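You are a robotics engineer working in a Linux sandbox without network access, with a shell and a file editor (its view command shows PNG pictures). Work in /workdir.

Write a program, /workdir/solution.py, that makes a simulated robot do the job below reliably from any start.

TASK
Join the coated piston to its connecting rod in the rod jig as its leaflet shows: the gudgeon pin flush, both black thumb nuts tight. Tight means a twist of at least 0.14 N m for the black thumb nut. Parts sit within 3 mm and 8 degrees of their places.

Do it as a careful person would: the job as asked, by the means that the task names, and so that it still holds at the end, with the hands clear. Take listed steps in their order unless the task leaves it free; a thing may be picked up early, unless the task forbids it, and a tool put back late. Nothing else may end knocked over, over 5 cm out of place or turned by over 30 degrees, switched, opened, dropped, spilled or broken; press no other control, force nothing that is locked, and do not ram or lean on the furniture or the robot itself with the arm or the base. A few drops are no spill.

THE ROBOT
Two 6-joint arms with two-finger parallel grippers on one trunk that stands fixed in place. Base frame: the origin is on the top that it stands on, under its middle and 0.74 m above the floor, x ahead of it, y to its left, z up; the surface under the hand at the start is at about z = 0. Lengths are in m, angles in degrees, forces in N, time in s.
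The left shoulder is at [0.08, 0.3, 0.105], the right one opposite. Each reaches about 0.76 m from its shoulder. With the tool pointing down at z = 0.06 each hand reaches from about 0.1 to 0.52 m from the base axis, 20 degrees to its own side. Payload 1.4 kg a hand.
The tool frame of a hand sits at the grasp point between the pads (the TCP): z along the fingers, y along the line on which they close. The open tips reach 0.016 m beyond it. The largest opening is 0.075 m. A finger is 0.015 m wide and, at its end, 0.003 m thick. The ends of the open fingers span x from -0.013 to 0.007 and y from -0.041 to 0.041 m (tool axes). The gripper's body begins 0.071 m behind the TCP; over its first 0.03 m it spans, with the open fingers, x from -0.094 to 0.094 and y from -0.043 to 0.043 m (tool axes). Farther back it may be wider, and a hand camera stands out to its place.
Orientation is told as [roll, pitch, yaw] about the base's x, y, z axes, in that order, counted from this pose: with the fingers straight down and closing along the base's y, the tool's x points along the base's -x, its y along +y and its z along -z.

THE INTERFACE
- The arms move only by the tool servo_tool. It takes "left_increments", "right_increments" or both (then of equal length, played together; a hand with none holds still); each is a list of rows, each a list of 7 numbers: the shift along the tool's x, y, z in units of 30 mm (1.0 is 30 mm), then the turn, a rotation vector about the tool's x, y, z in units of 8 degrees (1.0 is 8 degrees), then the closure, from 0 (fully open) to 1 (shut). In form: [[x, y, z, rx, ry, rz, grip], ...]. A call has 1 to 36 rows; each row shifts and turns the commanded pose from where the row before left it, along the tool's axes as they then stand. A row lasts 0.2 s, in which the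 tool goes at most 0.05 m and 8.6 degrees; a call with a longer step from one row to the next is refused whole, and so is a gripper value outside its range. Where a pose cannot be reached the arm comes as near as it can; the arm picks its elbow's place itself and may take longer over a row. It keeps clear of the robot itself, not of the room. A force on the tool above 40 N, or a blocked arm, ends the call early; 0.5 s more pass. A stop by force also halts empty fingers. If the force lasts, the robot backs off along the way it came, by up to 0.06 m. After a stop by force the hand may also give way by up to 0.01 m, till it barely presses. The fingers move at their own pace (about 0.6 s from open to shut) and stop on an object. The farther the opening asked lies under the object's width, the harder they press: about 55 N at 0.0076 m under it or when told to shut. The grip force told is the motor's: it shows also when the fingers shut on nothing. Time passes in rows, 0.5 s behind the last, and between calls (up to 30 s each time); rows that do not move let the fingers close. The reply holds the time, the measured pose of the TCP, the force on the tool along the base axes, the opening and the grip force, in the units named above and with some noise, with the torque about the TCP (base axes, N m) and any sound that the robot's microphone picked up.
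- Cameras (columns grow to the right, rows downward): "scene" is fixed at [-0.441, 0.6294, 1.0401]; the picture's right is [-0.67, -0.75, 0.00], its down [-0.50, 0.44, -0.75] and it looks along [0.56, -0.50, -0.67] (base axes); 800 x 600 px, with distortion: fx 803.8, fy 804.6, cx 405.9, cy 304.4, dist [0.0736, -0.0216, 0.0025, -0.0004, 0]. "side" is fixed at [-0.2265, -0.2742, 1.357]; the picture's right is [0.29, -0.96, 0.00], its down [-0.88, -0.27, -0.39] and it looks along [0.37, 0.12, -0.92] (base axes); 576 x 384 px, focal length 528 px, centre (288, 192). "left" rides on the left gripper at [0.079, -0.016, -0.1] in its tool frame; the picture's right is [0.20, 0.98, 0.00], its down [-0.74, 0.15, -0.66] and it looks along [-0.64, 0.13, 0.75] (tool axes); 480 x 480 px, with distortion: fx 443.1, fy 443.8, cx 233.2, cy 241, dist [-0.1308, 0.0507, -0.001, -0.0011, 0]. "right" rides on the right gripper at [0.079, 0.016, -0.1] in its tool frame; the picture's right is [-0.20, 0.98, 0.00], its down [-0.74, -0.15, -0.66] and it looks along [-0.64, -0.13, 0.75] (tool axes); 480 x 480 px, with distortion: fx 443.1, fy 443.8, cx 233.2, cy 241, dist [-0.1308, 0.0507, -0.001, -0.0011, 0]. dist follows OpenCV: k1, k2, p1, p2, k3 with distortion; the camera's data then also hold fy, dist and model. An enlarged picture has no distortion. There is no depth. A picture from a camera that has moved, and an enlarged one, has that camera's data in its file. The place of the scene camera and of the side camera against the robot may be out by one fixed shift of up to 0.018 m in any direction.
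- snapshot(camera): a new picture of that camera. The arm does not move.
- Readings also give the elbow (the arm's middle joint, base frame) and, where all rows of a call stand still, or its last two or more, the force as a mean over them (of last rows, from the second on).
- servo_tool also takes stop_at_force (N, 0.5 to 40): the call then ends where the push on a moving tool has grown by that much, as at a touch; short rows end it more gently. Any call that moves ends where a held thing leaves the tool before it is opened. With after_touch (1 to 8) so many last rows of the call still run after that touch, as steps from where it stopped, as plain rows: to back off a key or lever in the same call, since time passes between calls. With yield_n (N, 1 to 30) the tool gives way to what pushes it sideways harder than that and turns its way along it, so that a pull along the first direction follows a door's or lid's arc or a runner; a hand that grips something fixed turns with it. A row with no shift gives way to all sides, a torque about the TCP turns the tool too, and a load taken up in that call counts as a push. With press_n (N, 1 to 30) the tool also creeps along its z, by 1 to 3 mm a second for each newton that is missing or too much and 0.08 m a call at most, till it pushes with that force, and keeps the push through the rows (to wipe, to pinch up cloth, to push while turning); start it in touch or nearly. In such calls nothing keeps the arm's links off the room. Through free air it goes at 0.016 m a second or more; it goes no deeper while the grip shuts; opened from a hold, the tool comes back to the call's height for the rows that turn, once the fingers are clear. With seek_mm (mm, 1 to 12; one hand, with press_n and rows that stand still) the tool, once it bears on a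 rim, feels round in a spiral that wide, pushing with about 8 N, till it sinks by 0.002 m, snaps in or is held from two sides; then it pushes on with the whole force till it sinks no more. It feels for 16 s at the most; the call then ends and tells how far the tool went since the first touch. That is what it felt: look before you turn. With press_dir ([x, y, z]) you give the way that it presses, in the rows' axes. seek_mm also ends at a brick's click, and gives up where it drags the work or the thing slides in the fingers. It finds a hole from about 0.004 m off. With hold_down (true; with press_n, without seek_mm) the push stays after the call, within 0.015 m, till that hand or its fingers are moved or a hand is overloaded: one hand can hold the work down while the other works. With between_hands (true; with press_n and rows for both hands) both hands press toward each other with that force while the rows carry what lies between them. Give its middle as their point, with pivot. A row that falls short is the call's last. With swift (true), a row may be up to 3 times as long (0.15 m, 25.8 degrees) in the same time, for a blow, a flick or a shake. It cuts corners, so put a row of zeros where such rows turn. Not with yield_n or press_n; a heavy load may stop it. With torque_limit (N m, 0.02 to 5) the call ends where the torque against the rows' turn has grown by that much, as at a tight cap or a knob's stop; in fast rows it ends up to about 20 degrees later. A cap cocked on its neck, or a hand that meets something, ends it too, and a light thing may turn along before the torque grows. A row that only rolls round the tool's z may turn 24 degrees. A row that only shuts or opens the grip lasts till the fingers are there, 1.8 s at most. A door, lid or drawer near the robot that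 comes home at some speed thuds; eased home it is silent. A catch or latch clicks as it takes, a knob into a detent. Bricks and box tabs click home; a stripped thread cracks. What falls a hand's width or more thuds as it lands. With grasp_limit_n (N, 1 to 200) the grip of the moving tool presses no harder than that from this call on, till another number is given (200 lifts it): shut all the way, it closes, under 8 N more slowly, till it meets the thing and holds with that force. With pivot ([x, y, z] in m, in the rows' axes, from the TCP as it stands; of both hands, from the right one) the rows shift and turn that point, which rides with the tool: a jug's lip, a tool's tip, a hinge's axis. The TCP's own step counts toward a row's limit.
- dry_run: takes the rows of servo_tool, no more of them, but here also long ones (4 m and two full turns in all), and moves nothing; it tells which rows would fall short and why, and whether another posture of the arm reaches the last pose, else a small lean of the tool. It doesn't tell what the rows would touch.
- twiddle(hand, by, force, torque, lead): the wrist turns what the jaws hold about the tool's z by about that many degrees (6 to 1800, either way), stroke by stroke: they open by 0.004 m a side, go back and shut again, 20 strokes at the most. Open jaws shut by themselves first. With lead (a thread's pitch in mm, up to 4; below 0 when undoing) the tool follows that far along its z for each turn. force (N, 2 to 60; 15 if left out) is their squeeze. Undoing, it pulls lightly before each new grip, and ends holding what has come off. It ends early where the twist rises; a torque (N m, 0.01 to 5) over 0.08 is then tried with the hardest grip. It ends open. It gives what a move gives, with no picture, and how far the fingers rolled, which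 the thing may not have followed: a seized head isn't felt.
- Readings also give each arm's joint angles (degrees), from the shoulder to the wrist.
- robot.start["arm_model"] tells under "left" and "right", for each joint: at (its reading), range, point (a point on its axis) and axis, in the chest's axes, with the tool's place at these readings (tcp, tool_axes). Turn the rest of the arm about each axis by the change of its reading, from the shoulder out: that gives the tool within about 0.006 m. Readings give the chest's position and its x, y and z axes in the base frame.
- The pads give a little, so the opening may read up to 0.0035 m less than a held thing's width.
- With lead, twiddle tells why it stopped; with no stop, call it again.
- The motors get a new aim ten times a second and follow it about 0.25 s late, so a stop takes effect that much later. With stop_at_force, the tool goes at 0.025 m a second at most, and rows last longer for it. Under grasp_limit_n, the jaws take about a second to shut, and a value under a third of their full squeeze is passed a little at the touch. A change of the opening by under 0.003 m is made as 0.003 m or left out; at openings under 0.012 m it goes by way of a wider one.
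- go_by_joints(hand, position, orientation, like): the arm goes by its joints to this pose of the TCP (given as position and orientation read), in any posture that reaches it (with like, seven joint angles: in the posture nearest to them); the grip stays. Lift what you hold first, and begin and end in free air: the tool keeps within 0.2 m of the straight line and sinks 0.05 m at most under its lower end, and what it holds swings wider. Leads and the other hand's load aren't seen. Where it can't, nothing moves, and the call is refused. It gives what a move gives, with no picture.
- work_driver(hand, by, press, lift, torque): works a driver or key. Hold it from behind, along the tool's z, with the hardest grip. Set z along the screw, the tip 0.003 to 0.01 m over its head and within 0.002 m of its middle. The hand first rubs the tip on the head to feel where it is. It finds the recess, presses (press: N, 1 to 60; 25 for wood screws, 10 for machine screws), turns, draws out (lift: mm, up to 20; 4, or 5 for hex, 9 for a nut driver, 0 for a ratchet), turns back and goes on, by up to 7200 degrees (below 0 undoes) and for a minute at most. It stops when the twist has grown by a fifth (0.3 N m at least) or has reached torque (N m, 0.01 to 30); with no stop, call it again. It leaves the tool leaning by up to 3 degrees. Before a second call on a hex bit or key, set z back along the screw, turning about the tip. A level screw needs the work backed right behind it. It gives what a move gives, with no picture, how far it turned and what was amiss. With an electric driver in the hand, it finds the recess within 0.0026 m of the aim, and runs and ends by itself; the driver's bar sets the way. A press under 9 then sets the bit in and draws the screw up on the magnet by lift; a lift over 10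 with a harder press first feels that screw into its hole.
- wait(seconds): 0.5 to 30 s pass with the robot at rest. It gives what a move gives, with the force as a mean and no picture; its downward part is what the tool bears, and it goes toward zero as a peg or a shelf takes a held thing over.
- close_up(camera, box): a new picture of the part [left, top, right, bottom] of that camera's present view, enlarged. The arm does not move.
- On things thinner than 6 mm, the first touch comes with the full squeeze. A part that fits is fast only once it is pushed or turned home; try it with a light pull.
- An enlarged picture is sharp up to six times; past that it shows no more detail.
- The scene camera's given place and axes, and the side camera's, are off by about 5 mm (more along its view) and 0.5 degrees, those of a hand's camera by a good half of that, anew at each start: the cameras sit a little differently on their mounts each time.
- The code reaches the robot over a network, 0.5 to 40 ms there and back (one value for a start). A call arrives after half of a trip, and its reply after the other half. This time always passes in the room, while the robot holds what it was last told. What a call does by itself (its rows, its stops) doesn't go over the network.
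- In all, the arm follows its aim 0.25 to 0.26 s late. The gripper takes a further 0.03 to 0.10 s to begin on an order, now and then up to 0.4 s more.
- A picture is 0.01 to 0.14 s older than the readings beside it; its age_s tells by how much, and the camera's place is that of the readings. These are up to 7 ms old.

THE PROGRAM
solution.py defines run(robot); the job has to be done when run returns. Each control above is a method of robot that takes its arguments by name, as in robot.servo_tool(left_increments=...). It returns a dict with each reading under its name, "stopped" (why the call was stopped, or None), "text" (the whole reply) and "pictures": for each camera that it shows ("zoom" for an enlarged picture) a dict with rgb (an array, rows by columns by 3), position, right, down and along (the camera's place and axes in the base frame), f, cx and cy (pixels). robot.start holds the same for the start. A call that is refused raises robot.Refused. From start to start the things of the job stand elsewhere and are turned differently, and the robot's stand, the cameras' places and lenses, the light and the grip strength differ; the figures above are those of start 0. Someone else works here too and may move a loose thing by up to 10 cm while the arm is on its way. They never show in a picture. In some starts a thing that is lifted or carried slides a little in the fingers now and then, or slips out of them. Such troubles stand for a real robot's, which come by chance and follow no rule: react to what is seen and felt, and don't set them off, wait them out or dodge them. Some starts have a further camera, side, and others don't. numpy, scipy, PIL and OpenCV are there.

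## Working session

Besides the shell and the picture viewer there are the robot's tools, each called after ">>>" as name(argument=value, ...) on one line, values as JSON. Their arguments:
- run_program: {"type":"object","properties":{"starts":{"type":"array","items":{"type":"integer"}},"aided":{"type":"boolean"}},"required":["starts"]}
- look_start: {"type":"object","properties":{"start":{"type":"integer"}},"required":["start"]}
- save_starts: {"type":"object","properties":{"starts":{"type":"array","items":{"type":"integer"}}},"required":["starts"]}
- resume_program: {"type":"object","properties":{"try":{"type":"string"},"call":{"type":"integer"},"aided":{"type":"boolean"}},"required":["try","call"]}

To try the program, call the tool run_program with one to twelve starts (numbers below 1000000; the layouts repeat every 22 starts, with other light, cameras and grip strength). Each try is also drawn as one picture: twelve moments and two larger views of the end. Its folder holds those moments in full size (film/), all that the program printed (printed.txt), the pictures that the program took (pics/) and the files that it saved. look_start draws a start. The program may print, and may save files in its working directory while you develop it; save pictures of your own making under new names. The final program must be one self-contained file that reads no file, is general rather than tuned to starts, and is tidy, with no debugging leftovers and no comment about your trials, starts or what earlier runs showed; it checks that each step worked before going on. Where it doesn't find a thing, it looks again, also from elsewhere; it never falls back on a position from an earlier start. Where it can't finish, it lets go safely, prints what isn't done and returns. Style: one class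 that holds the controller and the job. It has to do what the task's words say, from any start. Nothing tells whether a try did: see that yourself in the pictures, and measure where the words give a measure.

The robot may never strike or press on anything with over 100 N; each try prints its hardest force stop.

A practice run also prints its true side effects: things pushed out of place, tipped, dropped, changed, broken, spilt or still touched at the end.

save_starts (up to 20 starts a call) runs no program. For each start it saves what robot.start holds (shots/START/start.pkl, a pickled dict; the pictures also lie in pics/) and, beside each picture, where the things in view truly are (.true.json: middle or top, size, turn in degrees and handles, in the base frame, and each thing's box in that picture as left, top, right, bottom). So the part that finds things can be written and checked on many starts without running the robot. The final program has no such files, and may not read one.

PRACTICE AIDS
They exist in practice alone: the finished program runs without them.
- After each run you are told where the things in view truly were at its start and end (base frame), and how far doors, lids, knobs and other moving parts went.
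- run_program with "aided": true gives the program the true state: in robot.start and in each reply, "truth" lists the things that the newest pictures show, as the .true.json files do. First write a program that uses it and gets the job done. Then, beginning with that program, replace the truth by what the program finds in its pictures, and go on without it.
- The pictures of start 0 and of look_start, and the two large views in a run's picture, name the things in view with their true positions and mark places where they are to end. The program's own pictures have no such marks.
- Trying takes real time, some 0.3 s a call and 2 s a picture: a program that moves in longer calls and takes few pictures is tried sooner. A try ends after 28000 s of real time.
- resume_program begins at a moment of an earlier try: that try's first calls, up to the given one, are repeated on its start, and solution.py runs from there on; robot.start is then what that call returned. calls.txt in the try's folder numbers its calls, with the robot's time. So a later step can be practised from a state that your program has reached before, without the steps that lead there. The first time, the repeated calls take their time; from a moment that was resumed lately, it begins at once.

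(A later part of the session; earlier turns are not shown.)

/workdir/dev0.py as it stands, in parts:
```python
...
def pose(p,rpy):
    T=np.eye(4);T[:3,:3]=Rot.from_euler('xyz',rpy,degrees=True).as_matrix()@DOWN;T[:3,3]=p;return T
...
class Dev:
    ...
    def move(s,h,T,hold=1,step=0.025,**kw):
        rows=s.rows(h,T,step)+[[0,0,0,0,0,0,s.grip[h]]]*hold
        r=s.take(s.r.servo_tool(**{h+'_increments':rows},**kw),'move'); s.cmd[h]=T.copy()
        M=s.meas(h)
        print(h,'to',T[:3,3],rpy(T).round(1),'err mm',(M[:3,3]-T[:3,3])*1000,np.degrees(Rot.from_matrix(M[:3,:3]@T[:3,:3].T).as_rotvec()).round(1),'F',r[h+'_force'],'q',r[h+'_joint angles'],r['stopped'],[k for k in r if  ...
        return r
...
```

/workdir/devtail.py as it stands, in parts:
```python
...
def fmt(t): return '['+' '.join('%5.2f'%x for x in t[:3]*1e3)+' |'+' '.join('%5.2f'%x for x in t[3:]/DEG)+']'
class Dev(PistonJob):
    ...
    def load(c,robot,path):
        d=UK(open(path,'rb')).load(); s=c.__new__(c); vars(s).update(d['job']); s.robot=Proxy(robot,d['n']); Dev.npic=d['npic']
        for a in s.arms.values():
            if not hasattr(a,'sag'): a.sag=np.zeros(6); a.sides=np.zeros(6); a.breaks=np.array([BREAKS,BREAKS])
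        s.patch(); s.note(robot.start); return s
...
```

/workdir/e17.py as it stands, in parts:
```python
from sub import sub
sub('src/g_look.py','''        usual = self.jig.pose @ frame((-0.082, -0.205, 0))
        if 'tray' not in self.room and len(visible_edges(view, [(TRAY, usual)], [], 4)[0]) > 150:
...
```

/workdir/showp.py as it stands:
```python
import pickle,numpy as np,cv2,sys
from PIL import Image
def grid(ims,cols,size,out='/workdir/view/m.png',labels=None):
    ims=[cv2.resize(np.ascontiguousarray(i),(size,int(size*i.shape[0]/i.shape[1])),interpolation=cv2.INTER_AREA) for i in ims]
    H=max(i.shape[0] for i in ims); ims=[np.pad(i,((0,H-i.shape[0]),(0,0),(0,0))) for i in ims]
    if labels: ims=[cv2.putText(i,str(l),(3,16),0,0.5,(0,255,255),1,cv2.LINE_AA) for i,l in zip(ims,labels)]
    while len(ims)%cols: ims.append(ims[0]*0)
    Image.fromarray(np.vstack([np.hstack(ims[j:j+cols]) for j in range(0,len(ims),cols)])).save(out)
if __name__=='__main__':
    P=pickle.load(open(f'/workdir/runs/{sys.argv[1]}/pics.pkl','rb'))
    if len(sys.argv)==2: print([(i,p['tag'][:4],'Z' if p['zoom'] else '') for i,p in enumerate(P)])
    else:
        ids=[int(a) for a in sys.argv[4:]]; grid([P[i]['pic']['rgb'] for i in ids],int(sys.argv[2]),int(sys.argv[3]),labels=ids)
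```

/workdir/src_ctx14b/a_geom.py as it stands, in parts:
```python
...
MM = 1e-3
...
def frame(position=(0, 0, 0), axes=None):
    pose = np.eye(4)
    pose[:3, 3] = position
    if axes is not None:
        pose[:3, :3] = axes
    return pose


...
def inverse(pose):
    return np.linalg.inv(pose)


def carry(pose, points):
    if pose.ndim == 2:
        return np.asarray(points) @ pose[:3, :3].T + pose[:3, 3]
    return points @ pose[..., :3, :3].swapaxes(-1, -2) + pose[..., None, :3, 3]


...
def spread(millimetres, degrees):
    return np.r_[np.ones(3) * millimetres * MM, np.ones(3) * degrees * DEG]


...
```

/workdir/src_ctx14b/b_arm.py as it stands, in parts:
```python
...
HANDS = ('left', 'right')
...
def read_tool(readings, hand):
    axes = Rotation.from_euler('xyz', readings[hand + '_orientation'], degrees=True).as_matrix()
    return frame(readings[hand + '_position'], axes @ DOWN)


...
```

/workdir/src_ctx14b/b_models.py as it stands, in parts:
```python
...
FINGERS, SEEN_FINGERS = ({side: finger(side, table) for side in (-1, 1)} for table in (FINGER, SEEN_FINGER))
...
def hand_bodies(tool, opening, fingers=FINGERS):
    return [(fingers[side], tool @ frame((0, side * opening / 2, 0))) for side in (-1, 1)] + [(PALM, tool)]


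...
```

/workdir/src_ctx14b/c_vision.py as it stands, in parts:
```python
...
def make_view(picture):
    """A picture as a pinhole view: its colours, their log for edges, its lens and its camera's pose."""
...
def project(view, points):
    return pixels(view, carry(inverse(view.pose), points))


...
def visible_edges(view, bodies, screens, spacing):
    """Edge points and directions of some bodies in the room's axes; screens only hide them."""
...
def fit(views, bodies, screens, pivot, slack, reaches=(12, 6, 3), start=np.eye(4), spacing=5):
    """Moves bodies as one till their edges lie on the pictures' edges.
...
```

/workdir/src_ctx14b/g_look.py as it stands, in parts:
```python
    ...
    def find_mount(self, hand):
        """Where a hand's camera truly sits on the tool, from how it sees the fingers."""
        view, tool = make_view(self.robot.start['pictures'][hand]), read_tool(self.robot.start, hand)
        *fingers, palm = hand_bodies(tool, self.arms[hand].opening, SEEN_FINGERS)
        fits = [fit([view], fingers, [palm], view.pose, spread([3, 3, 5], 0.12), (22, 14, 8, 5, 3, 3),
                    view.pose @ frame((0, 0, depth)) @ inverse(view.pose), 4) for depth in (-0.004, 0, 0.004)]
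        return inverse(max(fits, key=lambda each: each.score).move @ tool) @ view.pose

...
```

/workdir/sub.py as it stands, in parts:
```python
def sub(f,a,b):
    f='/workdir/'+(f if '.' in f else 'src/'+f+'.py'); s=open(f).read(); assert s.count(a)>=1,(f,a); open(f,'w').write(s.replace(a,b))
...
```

```bash
cd /workdir && cat > t120.py <<'E'
from off import *
st=pickle.load(open('shots/1028/start.pkl','rb')); hand='left'
v=make_view(st['pictures'][hand]); t=read_tool(st,hand); *fingers,palm=hand_bodies(t,st[hand+'_grip_width'],SEEN_FINGERS)
R=[]
for x,y,z in product((-.005,0,.005),(-.005,0,.005),(-.012,-.006,0,.006,.012)):
    f=fit([v],fingers,[palm],v.pose,spread([3,3,5],.12),(22,14,8,5,3,3),v.pose@frame((x,y,z))@inverse(v.pose),4); R.append(f)
R.sort(key=lambda f:-f.score)
for f in R[:12:2]: print('%.2f'%f.score,fmt(f.twist))
f0=max([fit([v], fingers, [palm], v.pose, spread([3, 3, 5], 0.12), (22, 14, 8, 5, 3, 3), v.pose @ frame((0, 0, d)) @ inverse(v.pose), 4) for d in (-0.004, 0, 0.004)],key=lambda f:f.score); print('used %.2f'%f0.score,fmt(f0.twist))
f2=fit([v],fingers,[palm],v.pose,spread([6,6,10],.6),(8,5,3,3),R[0].move,4); print('free %.2f'%f2.score,fmt(f2.twist))
ims=[]
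for f in (f0,R[0],f2):
    im=(255*(v.rgb/255.)**.6).astype(np.uint8)
    for u,w in project(v,visible_edges(v,[(s,f.move@p) for s,p in fingers],[palm],5)[0]): cv2.circle(im,(int(u*16),int(w*16)),14,(0,255,0),-1,cv2.LINE_AA,4)
    ims.append(im)
grid(ims,3,440)
E
python t120.py
```

```text
0.67 [-4.97 -2.35 -7.79 |-0.15  0.21 -0.09]
0.67 [-4.97 -2.35 -7.79 |-0.15  0.21 -0.09]
0.67 [-4.97 -2.36 -7.79 |-0.16  0.21 -0.09]
0.65 [-4.05 -1.78 -7.57 | 0.12 -0.11  0.03]
0.65 [-4.06 -1.78 -7.57 | 0.12 -0.11  0.03]
0.65 [-4.05 -1.78 -7.56 | 0.12 -0.11  0.03]
used 0.40 [-1.49 -3.12  1.82 | 0.08 -0.21  0.17]
free 0.68 [-5.38 -2.89 -7.69 |-0.41  0.36 -0.16]
```

View /workdir/view/m.png

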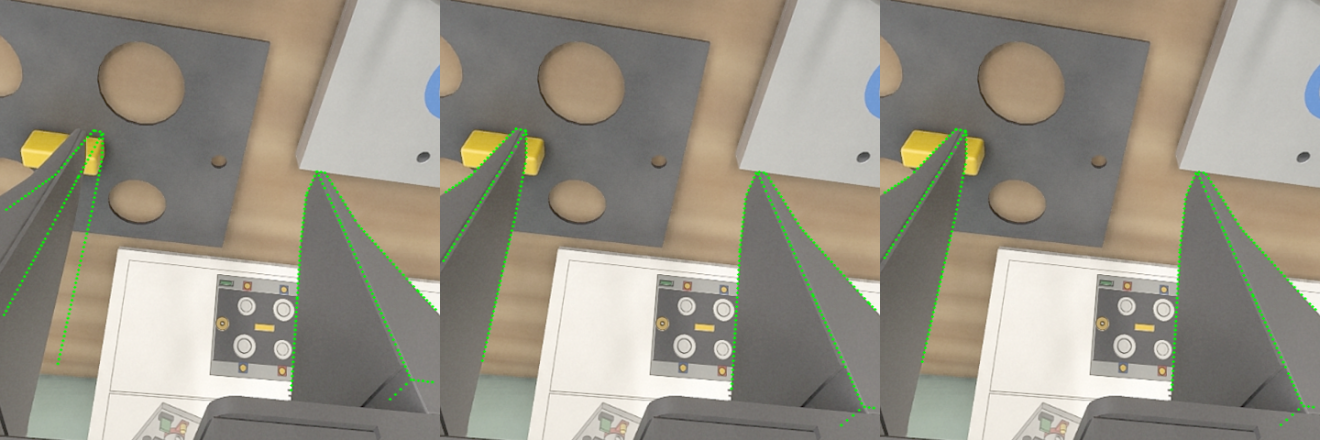

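>>> save_starts(starts=[1034,1035,1036,1037,1038,1039,1040,1041,1042,1043,1044,1045,1046,1047,1048,1049,1050,1051,1052,1053])

```text
shots/1034: start.pkl, 
shots/1035: start.pkl, 
shots/1036: start.pkl, 
shots/1037: start.pkl, 
shots/1038: start.pkl, 
shots/1039: start.pkl, 
shots/1040: start.pkl, 
shots/1041: start.pkl, 
shots/1042: start.pkl, 
shots/1043: start.pkl, 
shots/1044: start.pkl, 
shots/1045: start.pkl, 
shots/1046: start.pkl, 
shots/1047: start.pkl, 
shots/1048: start.pkl, 
shots/1049: start.pkl, 
shots/1050: start.pkl, 
shots/1051: start.pkl, 
shots/1052: start.pkl, 
shots/1053: start.pkl, 
```

>>> save_starts(starts=[1056,1057,1058,1059,1060,1061,1062,1063,1064,1065,1066,1067,1068,1069,1070,1071,1072,1073,1074,1075])

```text
shots/1056: start.pkl, 
shots/1057: start.pkl, 
shots/1058: start.pkl, 
shots/1059: start.pkl, 
shots/1060: start.pkl, 
shots/1061: start.pkl, 
shots/1062: start.pkl, 
shots/1063: start.pkl, 
shots/1064: start.pkl, 
shots/1065: start.pkl, 
shots/1066: start.pkl, 
shots/1067: start.pkl, 
shots/1068: start.pkl, 
shots/1069: start.pkl, 
shots/1070: start.pkl, 
shots/1071: start.pkl, 
shots/1072: start.pkl, 
shots/1073: start.pkl, 
shots/1074: start.pkl, 
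shots/1075: start.pkl, 
```

>>> save_starts(starts=[1078,1079,1080,1081,1082,1083,1084,1085,1086,1087,1088,1089,1090,1091,1092,1093,1094,1095,1096,1097])

```text
shots/1078: start.pkl, 
shots/1079: start.pkl, 
shots/1080: start.pkl, 
shots/1081: start.pkl, 
shots/1082: start.pkl, 
shots/1083: start.pkl, 
shots/1084: start.pkl, 
shots/1085: start.pkl, 
shots/1086: start.pkl, 
shots/1087: start.pkl, 
shots/1088: start.pkl, 
shots/1089: start.pkl, 
shots/1090: start.pkl, 
shots/1091: start.pkl, 
shots/1092: start.pkl, 
shots/1093: start.pkl, 
shots/1094: start.pkl, 
shots/1095: start.pkl, 
shots/1096: start.pkl, 
shots/1097: start.pkl, 
```

>>> save_starts(starts=[1100,1101,1102,1103,1104,1105,1106,1107,1108,1109,1110,1111,1112,1113,1114,1115,1116,1117,1118,1119])

```text
shots/1100: start.pkl, 
shots/1101: start.pkl, 
shots/1102: start.pkl, 
shots/1103: start.pkl, 
shots/1104: start.pkl, 
shots/1105: start.pkl, 
shots/1106: start.pkl, 
shots/1107: start.pkl, 
shots/1108: start.pkl, 
shots/1109: start.pkl, 
shots/1110: start.pkl, 
shots/1111: start.pkl, 
shots/1112: start.pkl, 
shots/1113: start.pkl, 
shots/1114: start.pkl, 
shots/1115: start.pkl, 
shots/1116: start.pkl, 
shots/1117: start.pkl, 
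shots/1118: start.pkl, 
shots/1119: start.pkl, 
```

```bash
cd /workdir && cat > t121.py <<'E'
from off import *
S=sorted(int(d.split('/')[1]) for d in glob.glob('shots/*/start.pkl'))[int(sys.argv[1])::2]; R=[]
for s in S:
    st=pickle.load(open('shots/%d/start.pkl'%s,'rb'))
    for hand in HANDS:
        v=make_view(st['pictures'][hand]); t=read_tool(st,hand); *fingers,palm=hand_bodies(t,st[hand+'_grip_width'],SEEN_FINGERS)
        F=lambda d: fit([v],fingers,[palm],v.pose,spread([3,3,5],.12),(22,14,8,5,3,3),v.pose@frame(d)@inverse(v.pose),4)
        t0=time.time(); G=list(product((-.005,0,.005),(-.005,0,.005),(-.008,0,.008))); fs=[F(d) for d in G]; dt=time.time()-t0
        old=max([F((0,0,d)) for d in (-.004,0,.004)],key=lambda f:f.score); b=max(fs,key=lambda f:f.score)
        tip=lambda f:carry(inverse(t)@f.move@t,np.array([0,0,.01]))*1e3
        R.append((s,hand,b.score,old.score,np.linalg.norm(tip(b)-tip(old)),sum(np.linalg.norm(tip(b)-tip(f))<1 for f in fs),dt,*b.twist[:3]*1e3))
pickle.dump(R,open('o%s.pkl'%sys.argv[1],'wb'))
E
(python t121.py 0 & python t121.py 1; wait); python - <<'E'
import pickle,numpy as np
R=pickle.load(open('/workdir/o0.pkl','rb'))+pickle.load(open('/workdir/o1.pkl','rb')); A=np.array([r[2:] for r in R]); np.set_printoptions(precision=2,suppress=True)
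print(len(R),'score pct',np.percentile(A[:,0],[0,2,10,50,100]),'time',A[:,4].mean(),'twist sd',A[:,5:].std(0),'max',np.abs(A[:,5:]).max(0))
for r in R:
    if r[2]<.57 or r[4]>1 or r[5]<5: print(r[:2],np.array(r[2:]))
E
```

```text
240 score pct [0.56 0.57 0.59 0.63 0.71] time 0.3670105814933777 twist sd [2.02 1.93 3.37] max [ 6.43  6.01 10.99]
(1014, 'right') [ 0.66  0.33 10.14  8.    0.36 -5.1  -0.31  0.04]
(1028, 'left') [ 0.67  0.4   9.99  7.    0.35 -4.97 -2.35 -7.79]
(1058, 'left') [  0.65   0.41  17.2    6.     0.38  -2.69  -2.14 -10.99]
(1110, 'left') [ 0.57  0.57  0.   13.    0.36 -3.34  0.28  0.3 ]
(1029, 'right') [ 0.56  0.56  0.01 13.    0.39  0.07 -3.87 -2.29]
(1045, 'right') [ 0.61  0.4   6.72  8.    0.37  6.43 -0.19  5.42]
(1067, 'right') [ 0.62  0.37  5.06  9.    0.37  2.89 -3.07 -5.31]
(1073, 'right') [ 0.57  0.57  0.   15.    0.37 -0.01  0.56 -2.86]
(1095, 'right') [ 0.57  0.57  0.   16.    0.39  2.45 -2.01  1.99]
```

```bash
cd /workdir && python - <<'E'
from sub import sub
sub('src/g_look.py','''        fits = [fit([view], fingers, [palm], view.pose, spread([3, 3, 5], 0.12), (22, 14, 8, 5, 3, 3),
                    view.pose @ frame((0, 0, depth)) @ inverse(view.pose), 4) for depth in (-0.004, 0, 0.004)]
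''','''        guesses = np.array(list(product((-5, 0, 5), (-5, 0, 5), (-12, -4, 4, 12)))) * MM
        fits = [fit([view], fingers, [palm], view.pose, spread([3, 3, 5], 0.12), (22, 14, 8, 5, 3, 3),
                    view.pose @ frame(guess) @ inverse(view.pose), 4) for guess in guesses]
''')
E
sed -n 1,13p src/i_hands.py; sed -n 42,149p src/i_hands.py; sed -n '/def obstacles/,/def route/p' src/f_move.py | head -90
```

```text
    # ------------------------------------------------------------ choosing a hold

    def ease(self, hand, tools):
        """How readily an arm takes some poses: above the table, far from its joints' ends, with the fingers pointing
        down, and unlike those with which the present step has gone wrong."""
        margins = self.margin(hand, backward(self.arms[hand].base, tools))
        ratings = 0.2 * np.minimum(margins, 15) - np.arccos(-tools[..., 2, 2].clip(-1, 1))
        for failed in self.arms[hand].failures:
            ratings -= np.sum(tools[..., :3, :3] * failed[:3, :3], axis=(-1, -2)) > 1 + 2 * np.cos(15 * DEG)
        lowest = (tools[..., 2, :3] @ HAND_CORNERS[hand].T).min(-1) + tools[..., 2, 3]
        return np.where((margins > 2) & (lowest > 0), ratings, -np.inf)

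            if not pending:
                return Record(hand=hand, part=part, stops=stops, rating=totals[best], width=holds.widths[best],
                              tools=alike[turns] @ holds.tools[best])
            k = pending[-1]
            hopes = holds.merits[:, None] + ratings[k] + np.delete(ratings, k, axis=0).max(2).sum(0)[:, None]
            hopes[checked[k]] = -np.inf
            batch = np.argsort(-hopes, axis=None)[:100]
            batch = np.unravel_index(batch[hopes.flat[batch] > beaten - 1e-9], hopes.shape)
            opening = holds.widths[batch[0]].max() + 2 * stops[k].gap
            ratings[k][batch] = self.rate(hand, tools[k][batch], stops[k], opening, obstacles, stops[k].room)
            checked[k][batch] = True

    def surroundings(self, *without):
        """For each hand, what it has to keep from, but for some parts, while the other one is parked."""
        return {hand: self.obstacles(hand, 7 * MM, without, arm_bodies(other, self.arms[other].base, PARKED, WIDEST))
                for hand, other in OTHER.items()}

    def choose(self, part, holds, courses, surroundings):
        """The best hand and hold for a part, on the best of some courses of stops, or None."""
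        best = None
        for hand, stops in product(HANDS, courses):
            best = self.best_hold(hand, part, holds, stops, surroundings[hand], best.rating if best else 0) or best
        return best

    def seat(self, step, gap=0.0, mate=None):
        """Where a step's part has to go, or a gap short of that, going by where one of its mates is."""
        mate = self.placed[mate or step.gates[-1].mate]
        guide = self.placed.get(GUIDES.get(mate.kind), mate)
        axes = guide.pose @ inverse(guide.place)
        return frame(mate.pose[:3, 3] - carry(axes, mate.place[:3, 3])) @ axes @ frame(step.way * gap) @ step.place

    def table_stop(self, pose):
        return Record(pose=pose, move=EZ * LIFT, back=BACK_OFF, gap=PICK_GAP, room=ROOMS[0], step=None)

    def jig_stop(self, step, gap):
        pose = self.seat(step, gap)
        move = self.seat(step, step.run)[:3, 3] - pose[:3, 3]
        return Record(pose=pose, move=move, back=step.back, gap=RELEASE_GAP, room=ROOMS[0], step=step)

    def plan(self, part, start, goals, surroundings):
        """The best hand, hold and way to take a part from one stop to any of some in the jig, or None."""
        return self.choose(part, setting_grasps(part.kind), [[start, goal] for goal in goals], surroundings)

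    def free_poses(self, part, rests):
        """Poses in which a part could lie on a free spot of the table, the roomier and more central ones rather first."""
        cells = self.table_cells(0.17)
        bodies = [*self.room.values(), *self.trunk(), *self.things(part)]
        room = distance_field(body_points(bodies, 4 * MM), 0.1)(cells + 5 * MM * EZ) - part.shape.radius
        merits = np.minimum(room, 0.04) - 0.2 * np.linalg.norm(cells - [0.26, -0.04, 0], axis=1)
        while rests and (room > 0.012).any():
            spot = cells[np.argmax(np.where(room > 0.012, merits + self.rng.normal(0, 0.015, len(cells)), -np.inf))]
            yield on_table(part.shape, turned(EZ, self.rng.uniform(0, 360)) @ rests[self.rng.integers(len(rests))], spot)

    def plan_leg(self, part, start, poses, surroundings):
        """The best plan for moving a part to one of some poses on the table, or None. It turns by a right angle at most."""
        poses = [release_pose(part.kind, pose, start.pose) for pose in poses]
        poses = [pose for pose in poses if nearest_up(part.kind, [start.pose], pose)[2] > 0]
        for fall in FALLS.get(part.kind, [0]):
            courses = [[start, self.table_stop(frame(EZ * fall * MM) @ pose)] for pose in poses]
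            plan = self.choose(part, grasps(part.kind, True), courses, surroundings)
            if plan:
                return plan
        return None

    def plan_relay(self, part, start, goals):
        """A plan to put a part down in a handy pose, from which it can be taken to a goal; failing that, in one from which
        it can be taken to a handy pose, or at all."""
        kind, surroundings, handy, options = KINDS[part.kind], self.surroundings(part), [], []
        for pose in islice(self.free_poses(part, kind.rests * 2 + kind.rare[-1:]), 90):
            onward = self.plan(part, self.table_stop(pose), goals, surroundings)
            leg = onward and self.plan_leg(part, start, [pose], surroundings)
            handy += [pose] if onward else []
            options += [(leg.rating + 2 * onward.rating, len(options), leg)] if leg else []
            if len(options) > 4 or len(handy) > 20:
                break
        if options:
            return max(options)[2]
        for pose in islice(self.free_poses(part, kind.rests + kind.rare), 150):
            leg = self.plan_leg(part, start, [pose], surroundings)
            if leg:
                onward = self.plan_leg(part, self.table_stop(pose), handy[:6], surroundings)
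                options.append((leg.rating + 2 * onward.rating if onward else 0, len(options), leg))
            if sum(option[0] > 0 for option in options) > 2:
                break
        return max(options)[2] if options else None

    def open_up(self, part, holds, stops):
        """The best plan for getting to one of some stops, or None.

        Loose parts that are in the way are moved aside first. Where it is tight even so, the stops ask for less room."""
        courses = [[stop] for stop in stops]
        for room in ROOMS:
            for stop in stops:
                stop.room = room
            for _ in range(4):
                others = [each for each in self.loose() if each is not part and not self.in_jig(each)]
                free = self.choose(part, holds, courses, self.surroundings(part, *others))
                plan = free and self.choose(part, holds, courses, self.surroundings(part))
                if not free or (plan and plan.rating > free.rating - 2.5) or not self.move_aside(others, free):
                    break
            if plan:
                return plan
        return None

    def move_aside(self, parts, plan):
        """Moves that one of some parts away which lies nearest to the hand in a plan; tells whether there was a way to."""
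        stop, errand = plan.stops[0], self.errand
        tools = [frame(share * stop.move) @ stop.pose @ plan.tools[0] for share in (0, 1)]
    def obstacles(self, hand, limit=0.03, without=(), others=None):
        """The distance field of what a hand keeps from; others stand for the other arm. The robot shies from itself."""
        mast, *plates = self.trunk()
        things = [*self.room.values(), *plates, *self.things(self.arms[hand].load, *without)]
        robot = [mast, *(self.bodies(OTHER[hand]) if others is None else others)]
        fields = (distance_field(body_points(things, 2 * MM), limit),
                  distance_field(body_points(robot, 10 * MM), limit, SHYNESS))
        return lambda points, caution: np.minimum(*(field(points, caution) for field in fields))

    def clearance(self, hand, joints, obstacles, opening, close=False):
        """For each set of joint angles, how far the arm keeps from obstacles, the table and itself.

        Close to the work, the load is left out, the fingertips may come nearer to the table, and the room counts the
        less the farther it is from them."""
        arm = self.arms[hand]
        frames = link_frames(arm.base, np.nan_to_num(joints))
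        bodies = hand_bodies(np.eye(4), opening) + [(CAMERA_BODY[hand], np.eye(4))]
        links = np.concatenate([carry(frames[k], points) for k, points in LINK_POINTS.items()], axis=1)
        if close:
            fine, coarse = body_points(bodies[:2], 3 * MM), body_points(bodies[:2], 4.5 * MM)
            groups = [(fine[fine[:, 2] > -8 * MM], 1), (coarse[coarse[:, 2] < -8 * MM], 1.6),
                      (body_points(bodies[2:], 8 * MM), 2.5)]
        else:
            bodies += [(arm.load.shape, arm.hold)] if arm.load else []
            groups = [(body_points(bodies, 14 * MM), 1)]
        room = [np.linalg.norm(frames[4][:, :2, 3] - arm.base[:2, 3], axis=1) - 0.07]
        groups = [(carry(frames[-1], points), caution) for points, caution in groups]
        for points, caution in groups + [(links, 1 + 4 * close)]:
            room += [obstacles(points, caution).min(1), (points[..., 2].min(1) + close * 1.7 * MM) / caution]
        for link, length, radius in ((0, 0.14, 0.06), (1, 0.29, 0.055)):
            local = carry(inverse(frames[link]) @ frames[-1], body_points(bodies, 0.03))
            local[..., 2] -= np.clip(local[..., 2], 0, length)
            room.append(np.linalg.norm(local, axis=2).min(1) - radius)
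        return np.min(room, axis=0)

    def route(self, hand, goal, margin):
```

```bash
cd /workdir && ./build.sh dev8.py; sed -n '/^def grasps/,/^def setting_grasps/p' src/*.py | head -70; grep -n "SHYNESS =\|^ROOMS\|^BACK_OFF\|^LIFT\|^PICK_GAP\|^PARKED\|^JOINT_LOW\|^JOINT_HIGH\|^MAST\|^BASE_PLATE" -A1 src/*.py | cut -c1-170; sed -n '/^def backward/,/^def /p' src/b_arm.py; grep -n "shell=" -A6 src/b_things.py | cut -c1-150
```

```text
def grasps(kind, spare=False):
    """The ways to hold a kind of part: the tool's poses in its axes, the widths and how good each hold is."""
    found, tried = [], set()
    grips = [(*grip, 0) for grip in KINDS[kind].grips] + [(*grip, 4) for grip in SPARE_GRIPS.get(kind, []) * spare]
    for (point, line, width, penalty), side in product(grips, (1, -1)):
        y = side * unit(np.array(line, float))
        z = -EY if y[2] else -EZ
        level = frame(np.array(point) * MM, np.c_[np.cross(y, z), y, z])
        for tilt in range(0, 360, 5):
            centred = level @ turned(EY, tilt)
            alike = [tuple(each.ravel()) for each in (KINDS[kind].alike @ centred).round(4)]
            if alike[0] in tried:
                continue
            tried.update(alike)
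            for bite, back in product((2.3, 3.8, 5.3, 7.3, 11), (0, 2.5)):
                tool = centred @ frame((back * MM, 0, (bite - FINGER[0][0]) * MM))
                pinch = pinch_width(SHAPES[kind], tool, width * MM)
                if pinch < (width + 3) * MM:
                    merit = np.interp(bite, (2, 5, 11), (2, 6, 7)) + 0.05 * back * (bite - 4) - penalty
                    found.append((tool, pinch, merit))
    return Record(**dict(zip(('tools', 'widths', 'merits'), map(np.array, zip(*found)))))


def nut_grasp(tilt):
    """The tool's pose in a nut's axes, with the fingers on all of its knurl and tilted about the line between them."""
    return frame((0, 0, 14 * MM), DOWN) @ turned(EY, tilt) @ frame((4 * MM, 0, (6 - FINGER[0][0]) * MM))


NUT_TILTS = np.arange(-25, 26, 5)
NUT_GRASPS = Record(tools=np.array([nut_grasp(tilt) for tilt in NUT_TILTS]), widths=np.full(len(NUT_TILTS), 20 * MM),
                    merits=6 - np.abs(NUT_TILTS) / 10)


def setting_grasps(kind):
src/b_arm.py:12:JOINT_LOW = np.array([-147, -87, -87, -88, -87, -117]) * DEG
src/b_arm.py:13:JOINT_HIGH = np.array([147, 117, 84, 88, 87, 117]) * DEG
src/b_arm.py-14-LEVERS = np.array([0.35, 0.4, 0.35, 0.25, 0.18, 0.13])
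--
src/b_arm.py:30:BACK_OFF, LIFT, PICK_GAP, RELEASE_GAP = np.array([45, 40, 5, 3]) * MM
src/b_arm.py:31:ROOMS = np.array([2, 1.2, 0.7]) * MM
src/b_arm.py:32:SHYNESS = 16 * MM
src/b_arm.py-33-
--
src/b_arm.py:38:PARKED = np.array([0, -15, -5, 80, 0, 0]) * DEG
src/b_arm.py-39-
--
src/b_models.py:40:MAST = mesh(tube(0, 52, 0, 65, sides=16), tube(0, 40, 65, 130, sides=12),
src/b_models.py-41-            hull([(x - 0.35 * z, y, z + 100) for x in (-25, 25) for y in (-25, 25) for z in (0, 600)]))
src/b_models.py:42:BASE_PLATE = mesh(block(-37, 37, -100, 100, 0, 5))
src/b_models.py-43-LINK_POINTS = {k: surface_points(LINKS[k], 22 * MM) for k in (1, 2, 3, 4)}
def backward(base, tools):
    """The joint angles, elbow up, for any array of tool poses; not numbers where out of reach."""
    flange = inverse(base) @ tools @ inverse(FLANGE_TO_TOOL)
    x, y, z = np.moveaxis(flange[..., :3, 3], -1, 0)
    turn = np.arctan2(y, x)
    cos, sin = np.cos(turn)[..., None], np.sin(turn)[..., None]
    ahead = cos * flange[..., 0, :3] + sin * flange[..., 1, :3]
    aside = cos * flange[..., 1, :3] - sin * flange[..., 0, :3]
    pitch = np.arctan2(-flange[..., 2, 0], ahead[..., 0])
    out = np.hypot(x, y) - SHOULDER[0] - WRIST[0] * np.cos(pitch)
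    up = z - SHOULDER[2] + WRIST[0] * np.sin(pitch)
    upper, fore, span = UPPER_ARM[2], np.linalg.norm(FOREARM), np.hypot(out, up)
    with np.errstate(invalid='ignore'):
        shoulder = np.arctan2(out, up) - np.arccos((span ** 2 + upper ** 2 - fore ** 2) / (2 * span * upper))
    slope = np.arctan2(upper * np.cos(shoulder) - up, out - upper * np.sin(shoulder))
    slope += np.arctan2(FOREARM[2], FOREARM[0])
    return np.stack([turn, shoulder, slope - shoulder, pitch - slope, np.arcsin(np.clip(aside[..., 0], -1, 1)),
                     np.arctan2(-aside[..., 2], aside[..., 1])], axis=-1)


def joint_margin(joints):
64:    shell=mesh(lathe(flanged(13.8, 16.45, 19.5, 8.4, 10.4), axis='y', arc=(180, 360))),
65-    spool=mesh(lathe(flanged(0, 13.6, 16.05, 11.1, 15.25), axis='y')),
66-    cap=cap_mesh(),
67-    nut=mesh(lathe([(2.8, 0), (5.05, 0), (5.05, 8.65), (9.95, 8.65), (9.95, 18.55), (9.1, 19.6), (2.8, 19.6)])))
68-
69-UPRIGHT, OVERTURNED, ON_FACE = np.eye(4), turned(EY, 180), turned(EX, 90)
70-ON_EDGE, ON_SKIRT = turned(EY, 65), [ON_FACE @ turned(EZ, roll) for roll in range(0, 180, 30)]
--
92:    shell=Record(colour='copper', alike=TWO_WAYS, rests=[UPRIGHT, OVERTURNED], rare=[ON_FACE], slack=LEANING, weight=0.1,
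93-                 squeeze=14, play=spread((0.6, 1.2, 0.5), (1.5, 3, 2)),
94-                 grips=[((x, 0, z), EY, 21) for x, z in ((0, -18), (9, -15), (15.5, -7))]),
95-    spool=Record(colour='white', alike=ROUND_Y, rests=[UPRIGHT], rare=[ON_FACE], slack=LEANING, weight=0.3, squeeze=14,
96-                 play=spread((0.6, 1.3, 0.5), (1.5, 1, 2)), grips=[((0, 0, 0), EY, 30.5)]),
97-    cap=Record(colour='grey', alike=TWO_WAYS, rests=[UPRIGHT], rare=[OVERTURNED, ON_FACE], slack=FLAT, weight=1.1,
98-               squeeze=35, play=spread((0.7, 1.2, 0.5), (1.5, 0.8, 1.5)),
--
105:                   shell=[((0, 9.4, -0.5), EX, 39)], spool=[((0, 13, 0), EX, 32)],
106-                   cap=[((0, 7.9, 18.0), EZ, 6.3)])
107-# How many degrees from a rest, and if need be how many mm above the table, a part may be let go.
108:LEANS = dict(cup=14, piston=20, rod=14, pin=20, shell=20, spool=20, cap=26, nut=13)
109:FALLS = dict(shell=(0, 8), cap=(0, 6))
110-PARTS = ('cup', 'piston', 'rod', 'shell', 'shell', 'spool', 'cap', 'pin', 'nut', 'nut')
111-
112-
113-def gate(mate, contact, lead, millimetres, degrees):
114-    return Record(mate=mate, contact=contact * MM, lead=lead * MM, fit=spread(millimetres, degrees))
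115-
--
152:GUIDES = dict(cup='jig', shell='rod', spool='rod')
153-CENTRING = Record(mate='rod', contact=0, point=np.zeros(3), fit=spread((2, 0.25, 2), (2, 6, 2)))
154-PUSH_GATE = Record(mate='piston', point=np.zeros(3), fit=spread((1, 0.4, 1), (0.8, 2, 3)))
155-FLUSH, NEARLY_FLUSH, PUSH_OPENING = 0.7 * MM, 5.5 * MM, 13 * MM
156-CIRCLE = np.array([turned(EY, angle)[:3, 0] for angle in range(0, 360, 9)])
157-SHOVE, HARDEST_SHOVE = 2, 10
158-NUT_OPENING, OVER_NUT, THREAD_START = 30 * MM, 18 * MM, 5 * MM
```

```bash
cd /workdir && wc -l src/* && ls runs | tail -15
```

```text
   200 src/a_geom.py
   128 src/b_arm.py
    77 src/b_models.py
   264 src/b_things.py
   187 src/c_find.py
   210 src/c_vision.py
   297 src/f_move.py
   283 src/g_look.py
   139 src/h_parts.py
   737 src/i_hands.py
    29 src/j_job.py
     4 src/z_run.py
  2555 total
036_start1028
036_start1029
036_start1031
037_start1016
037_start1018
037_start1021
037_start1024
037_start1025
037_start1026
037_start1027
037_start1028
037_start1029
037_start1030
037_start1031
037_start47
```

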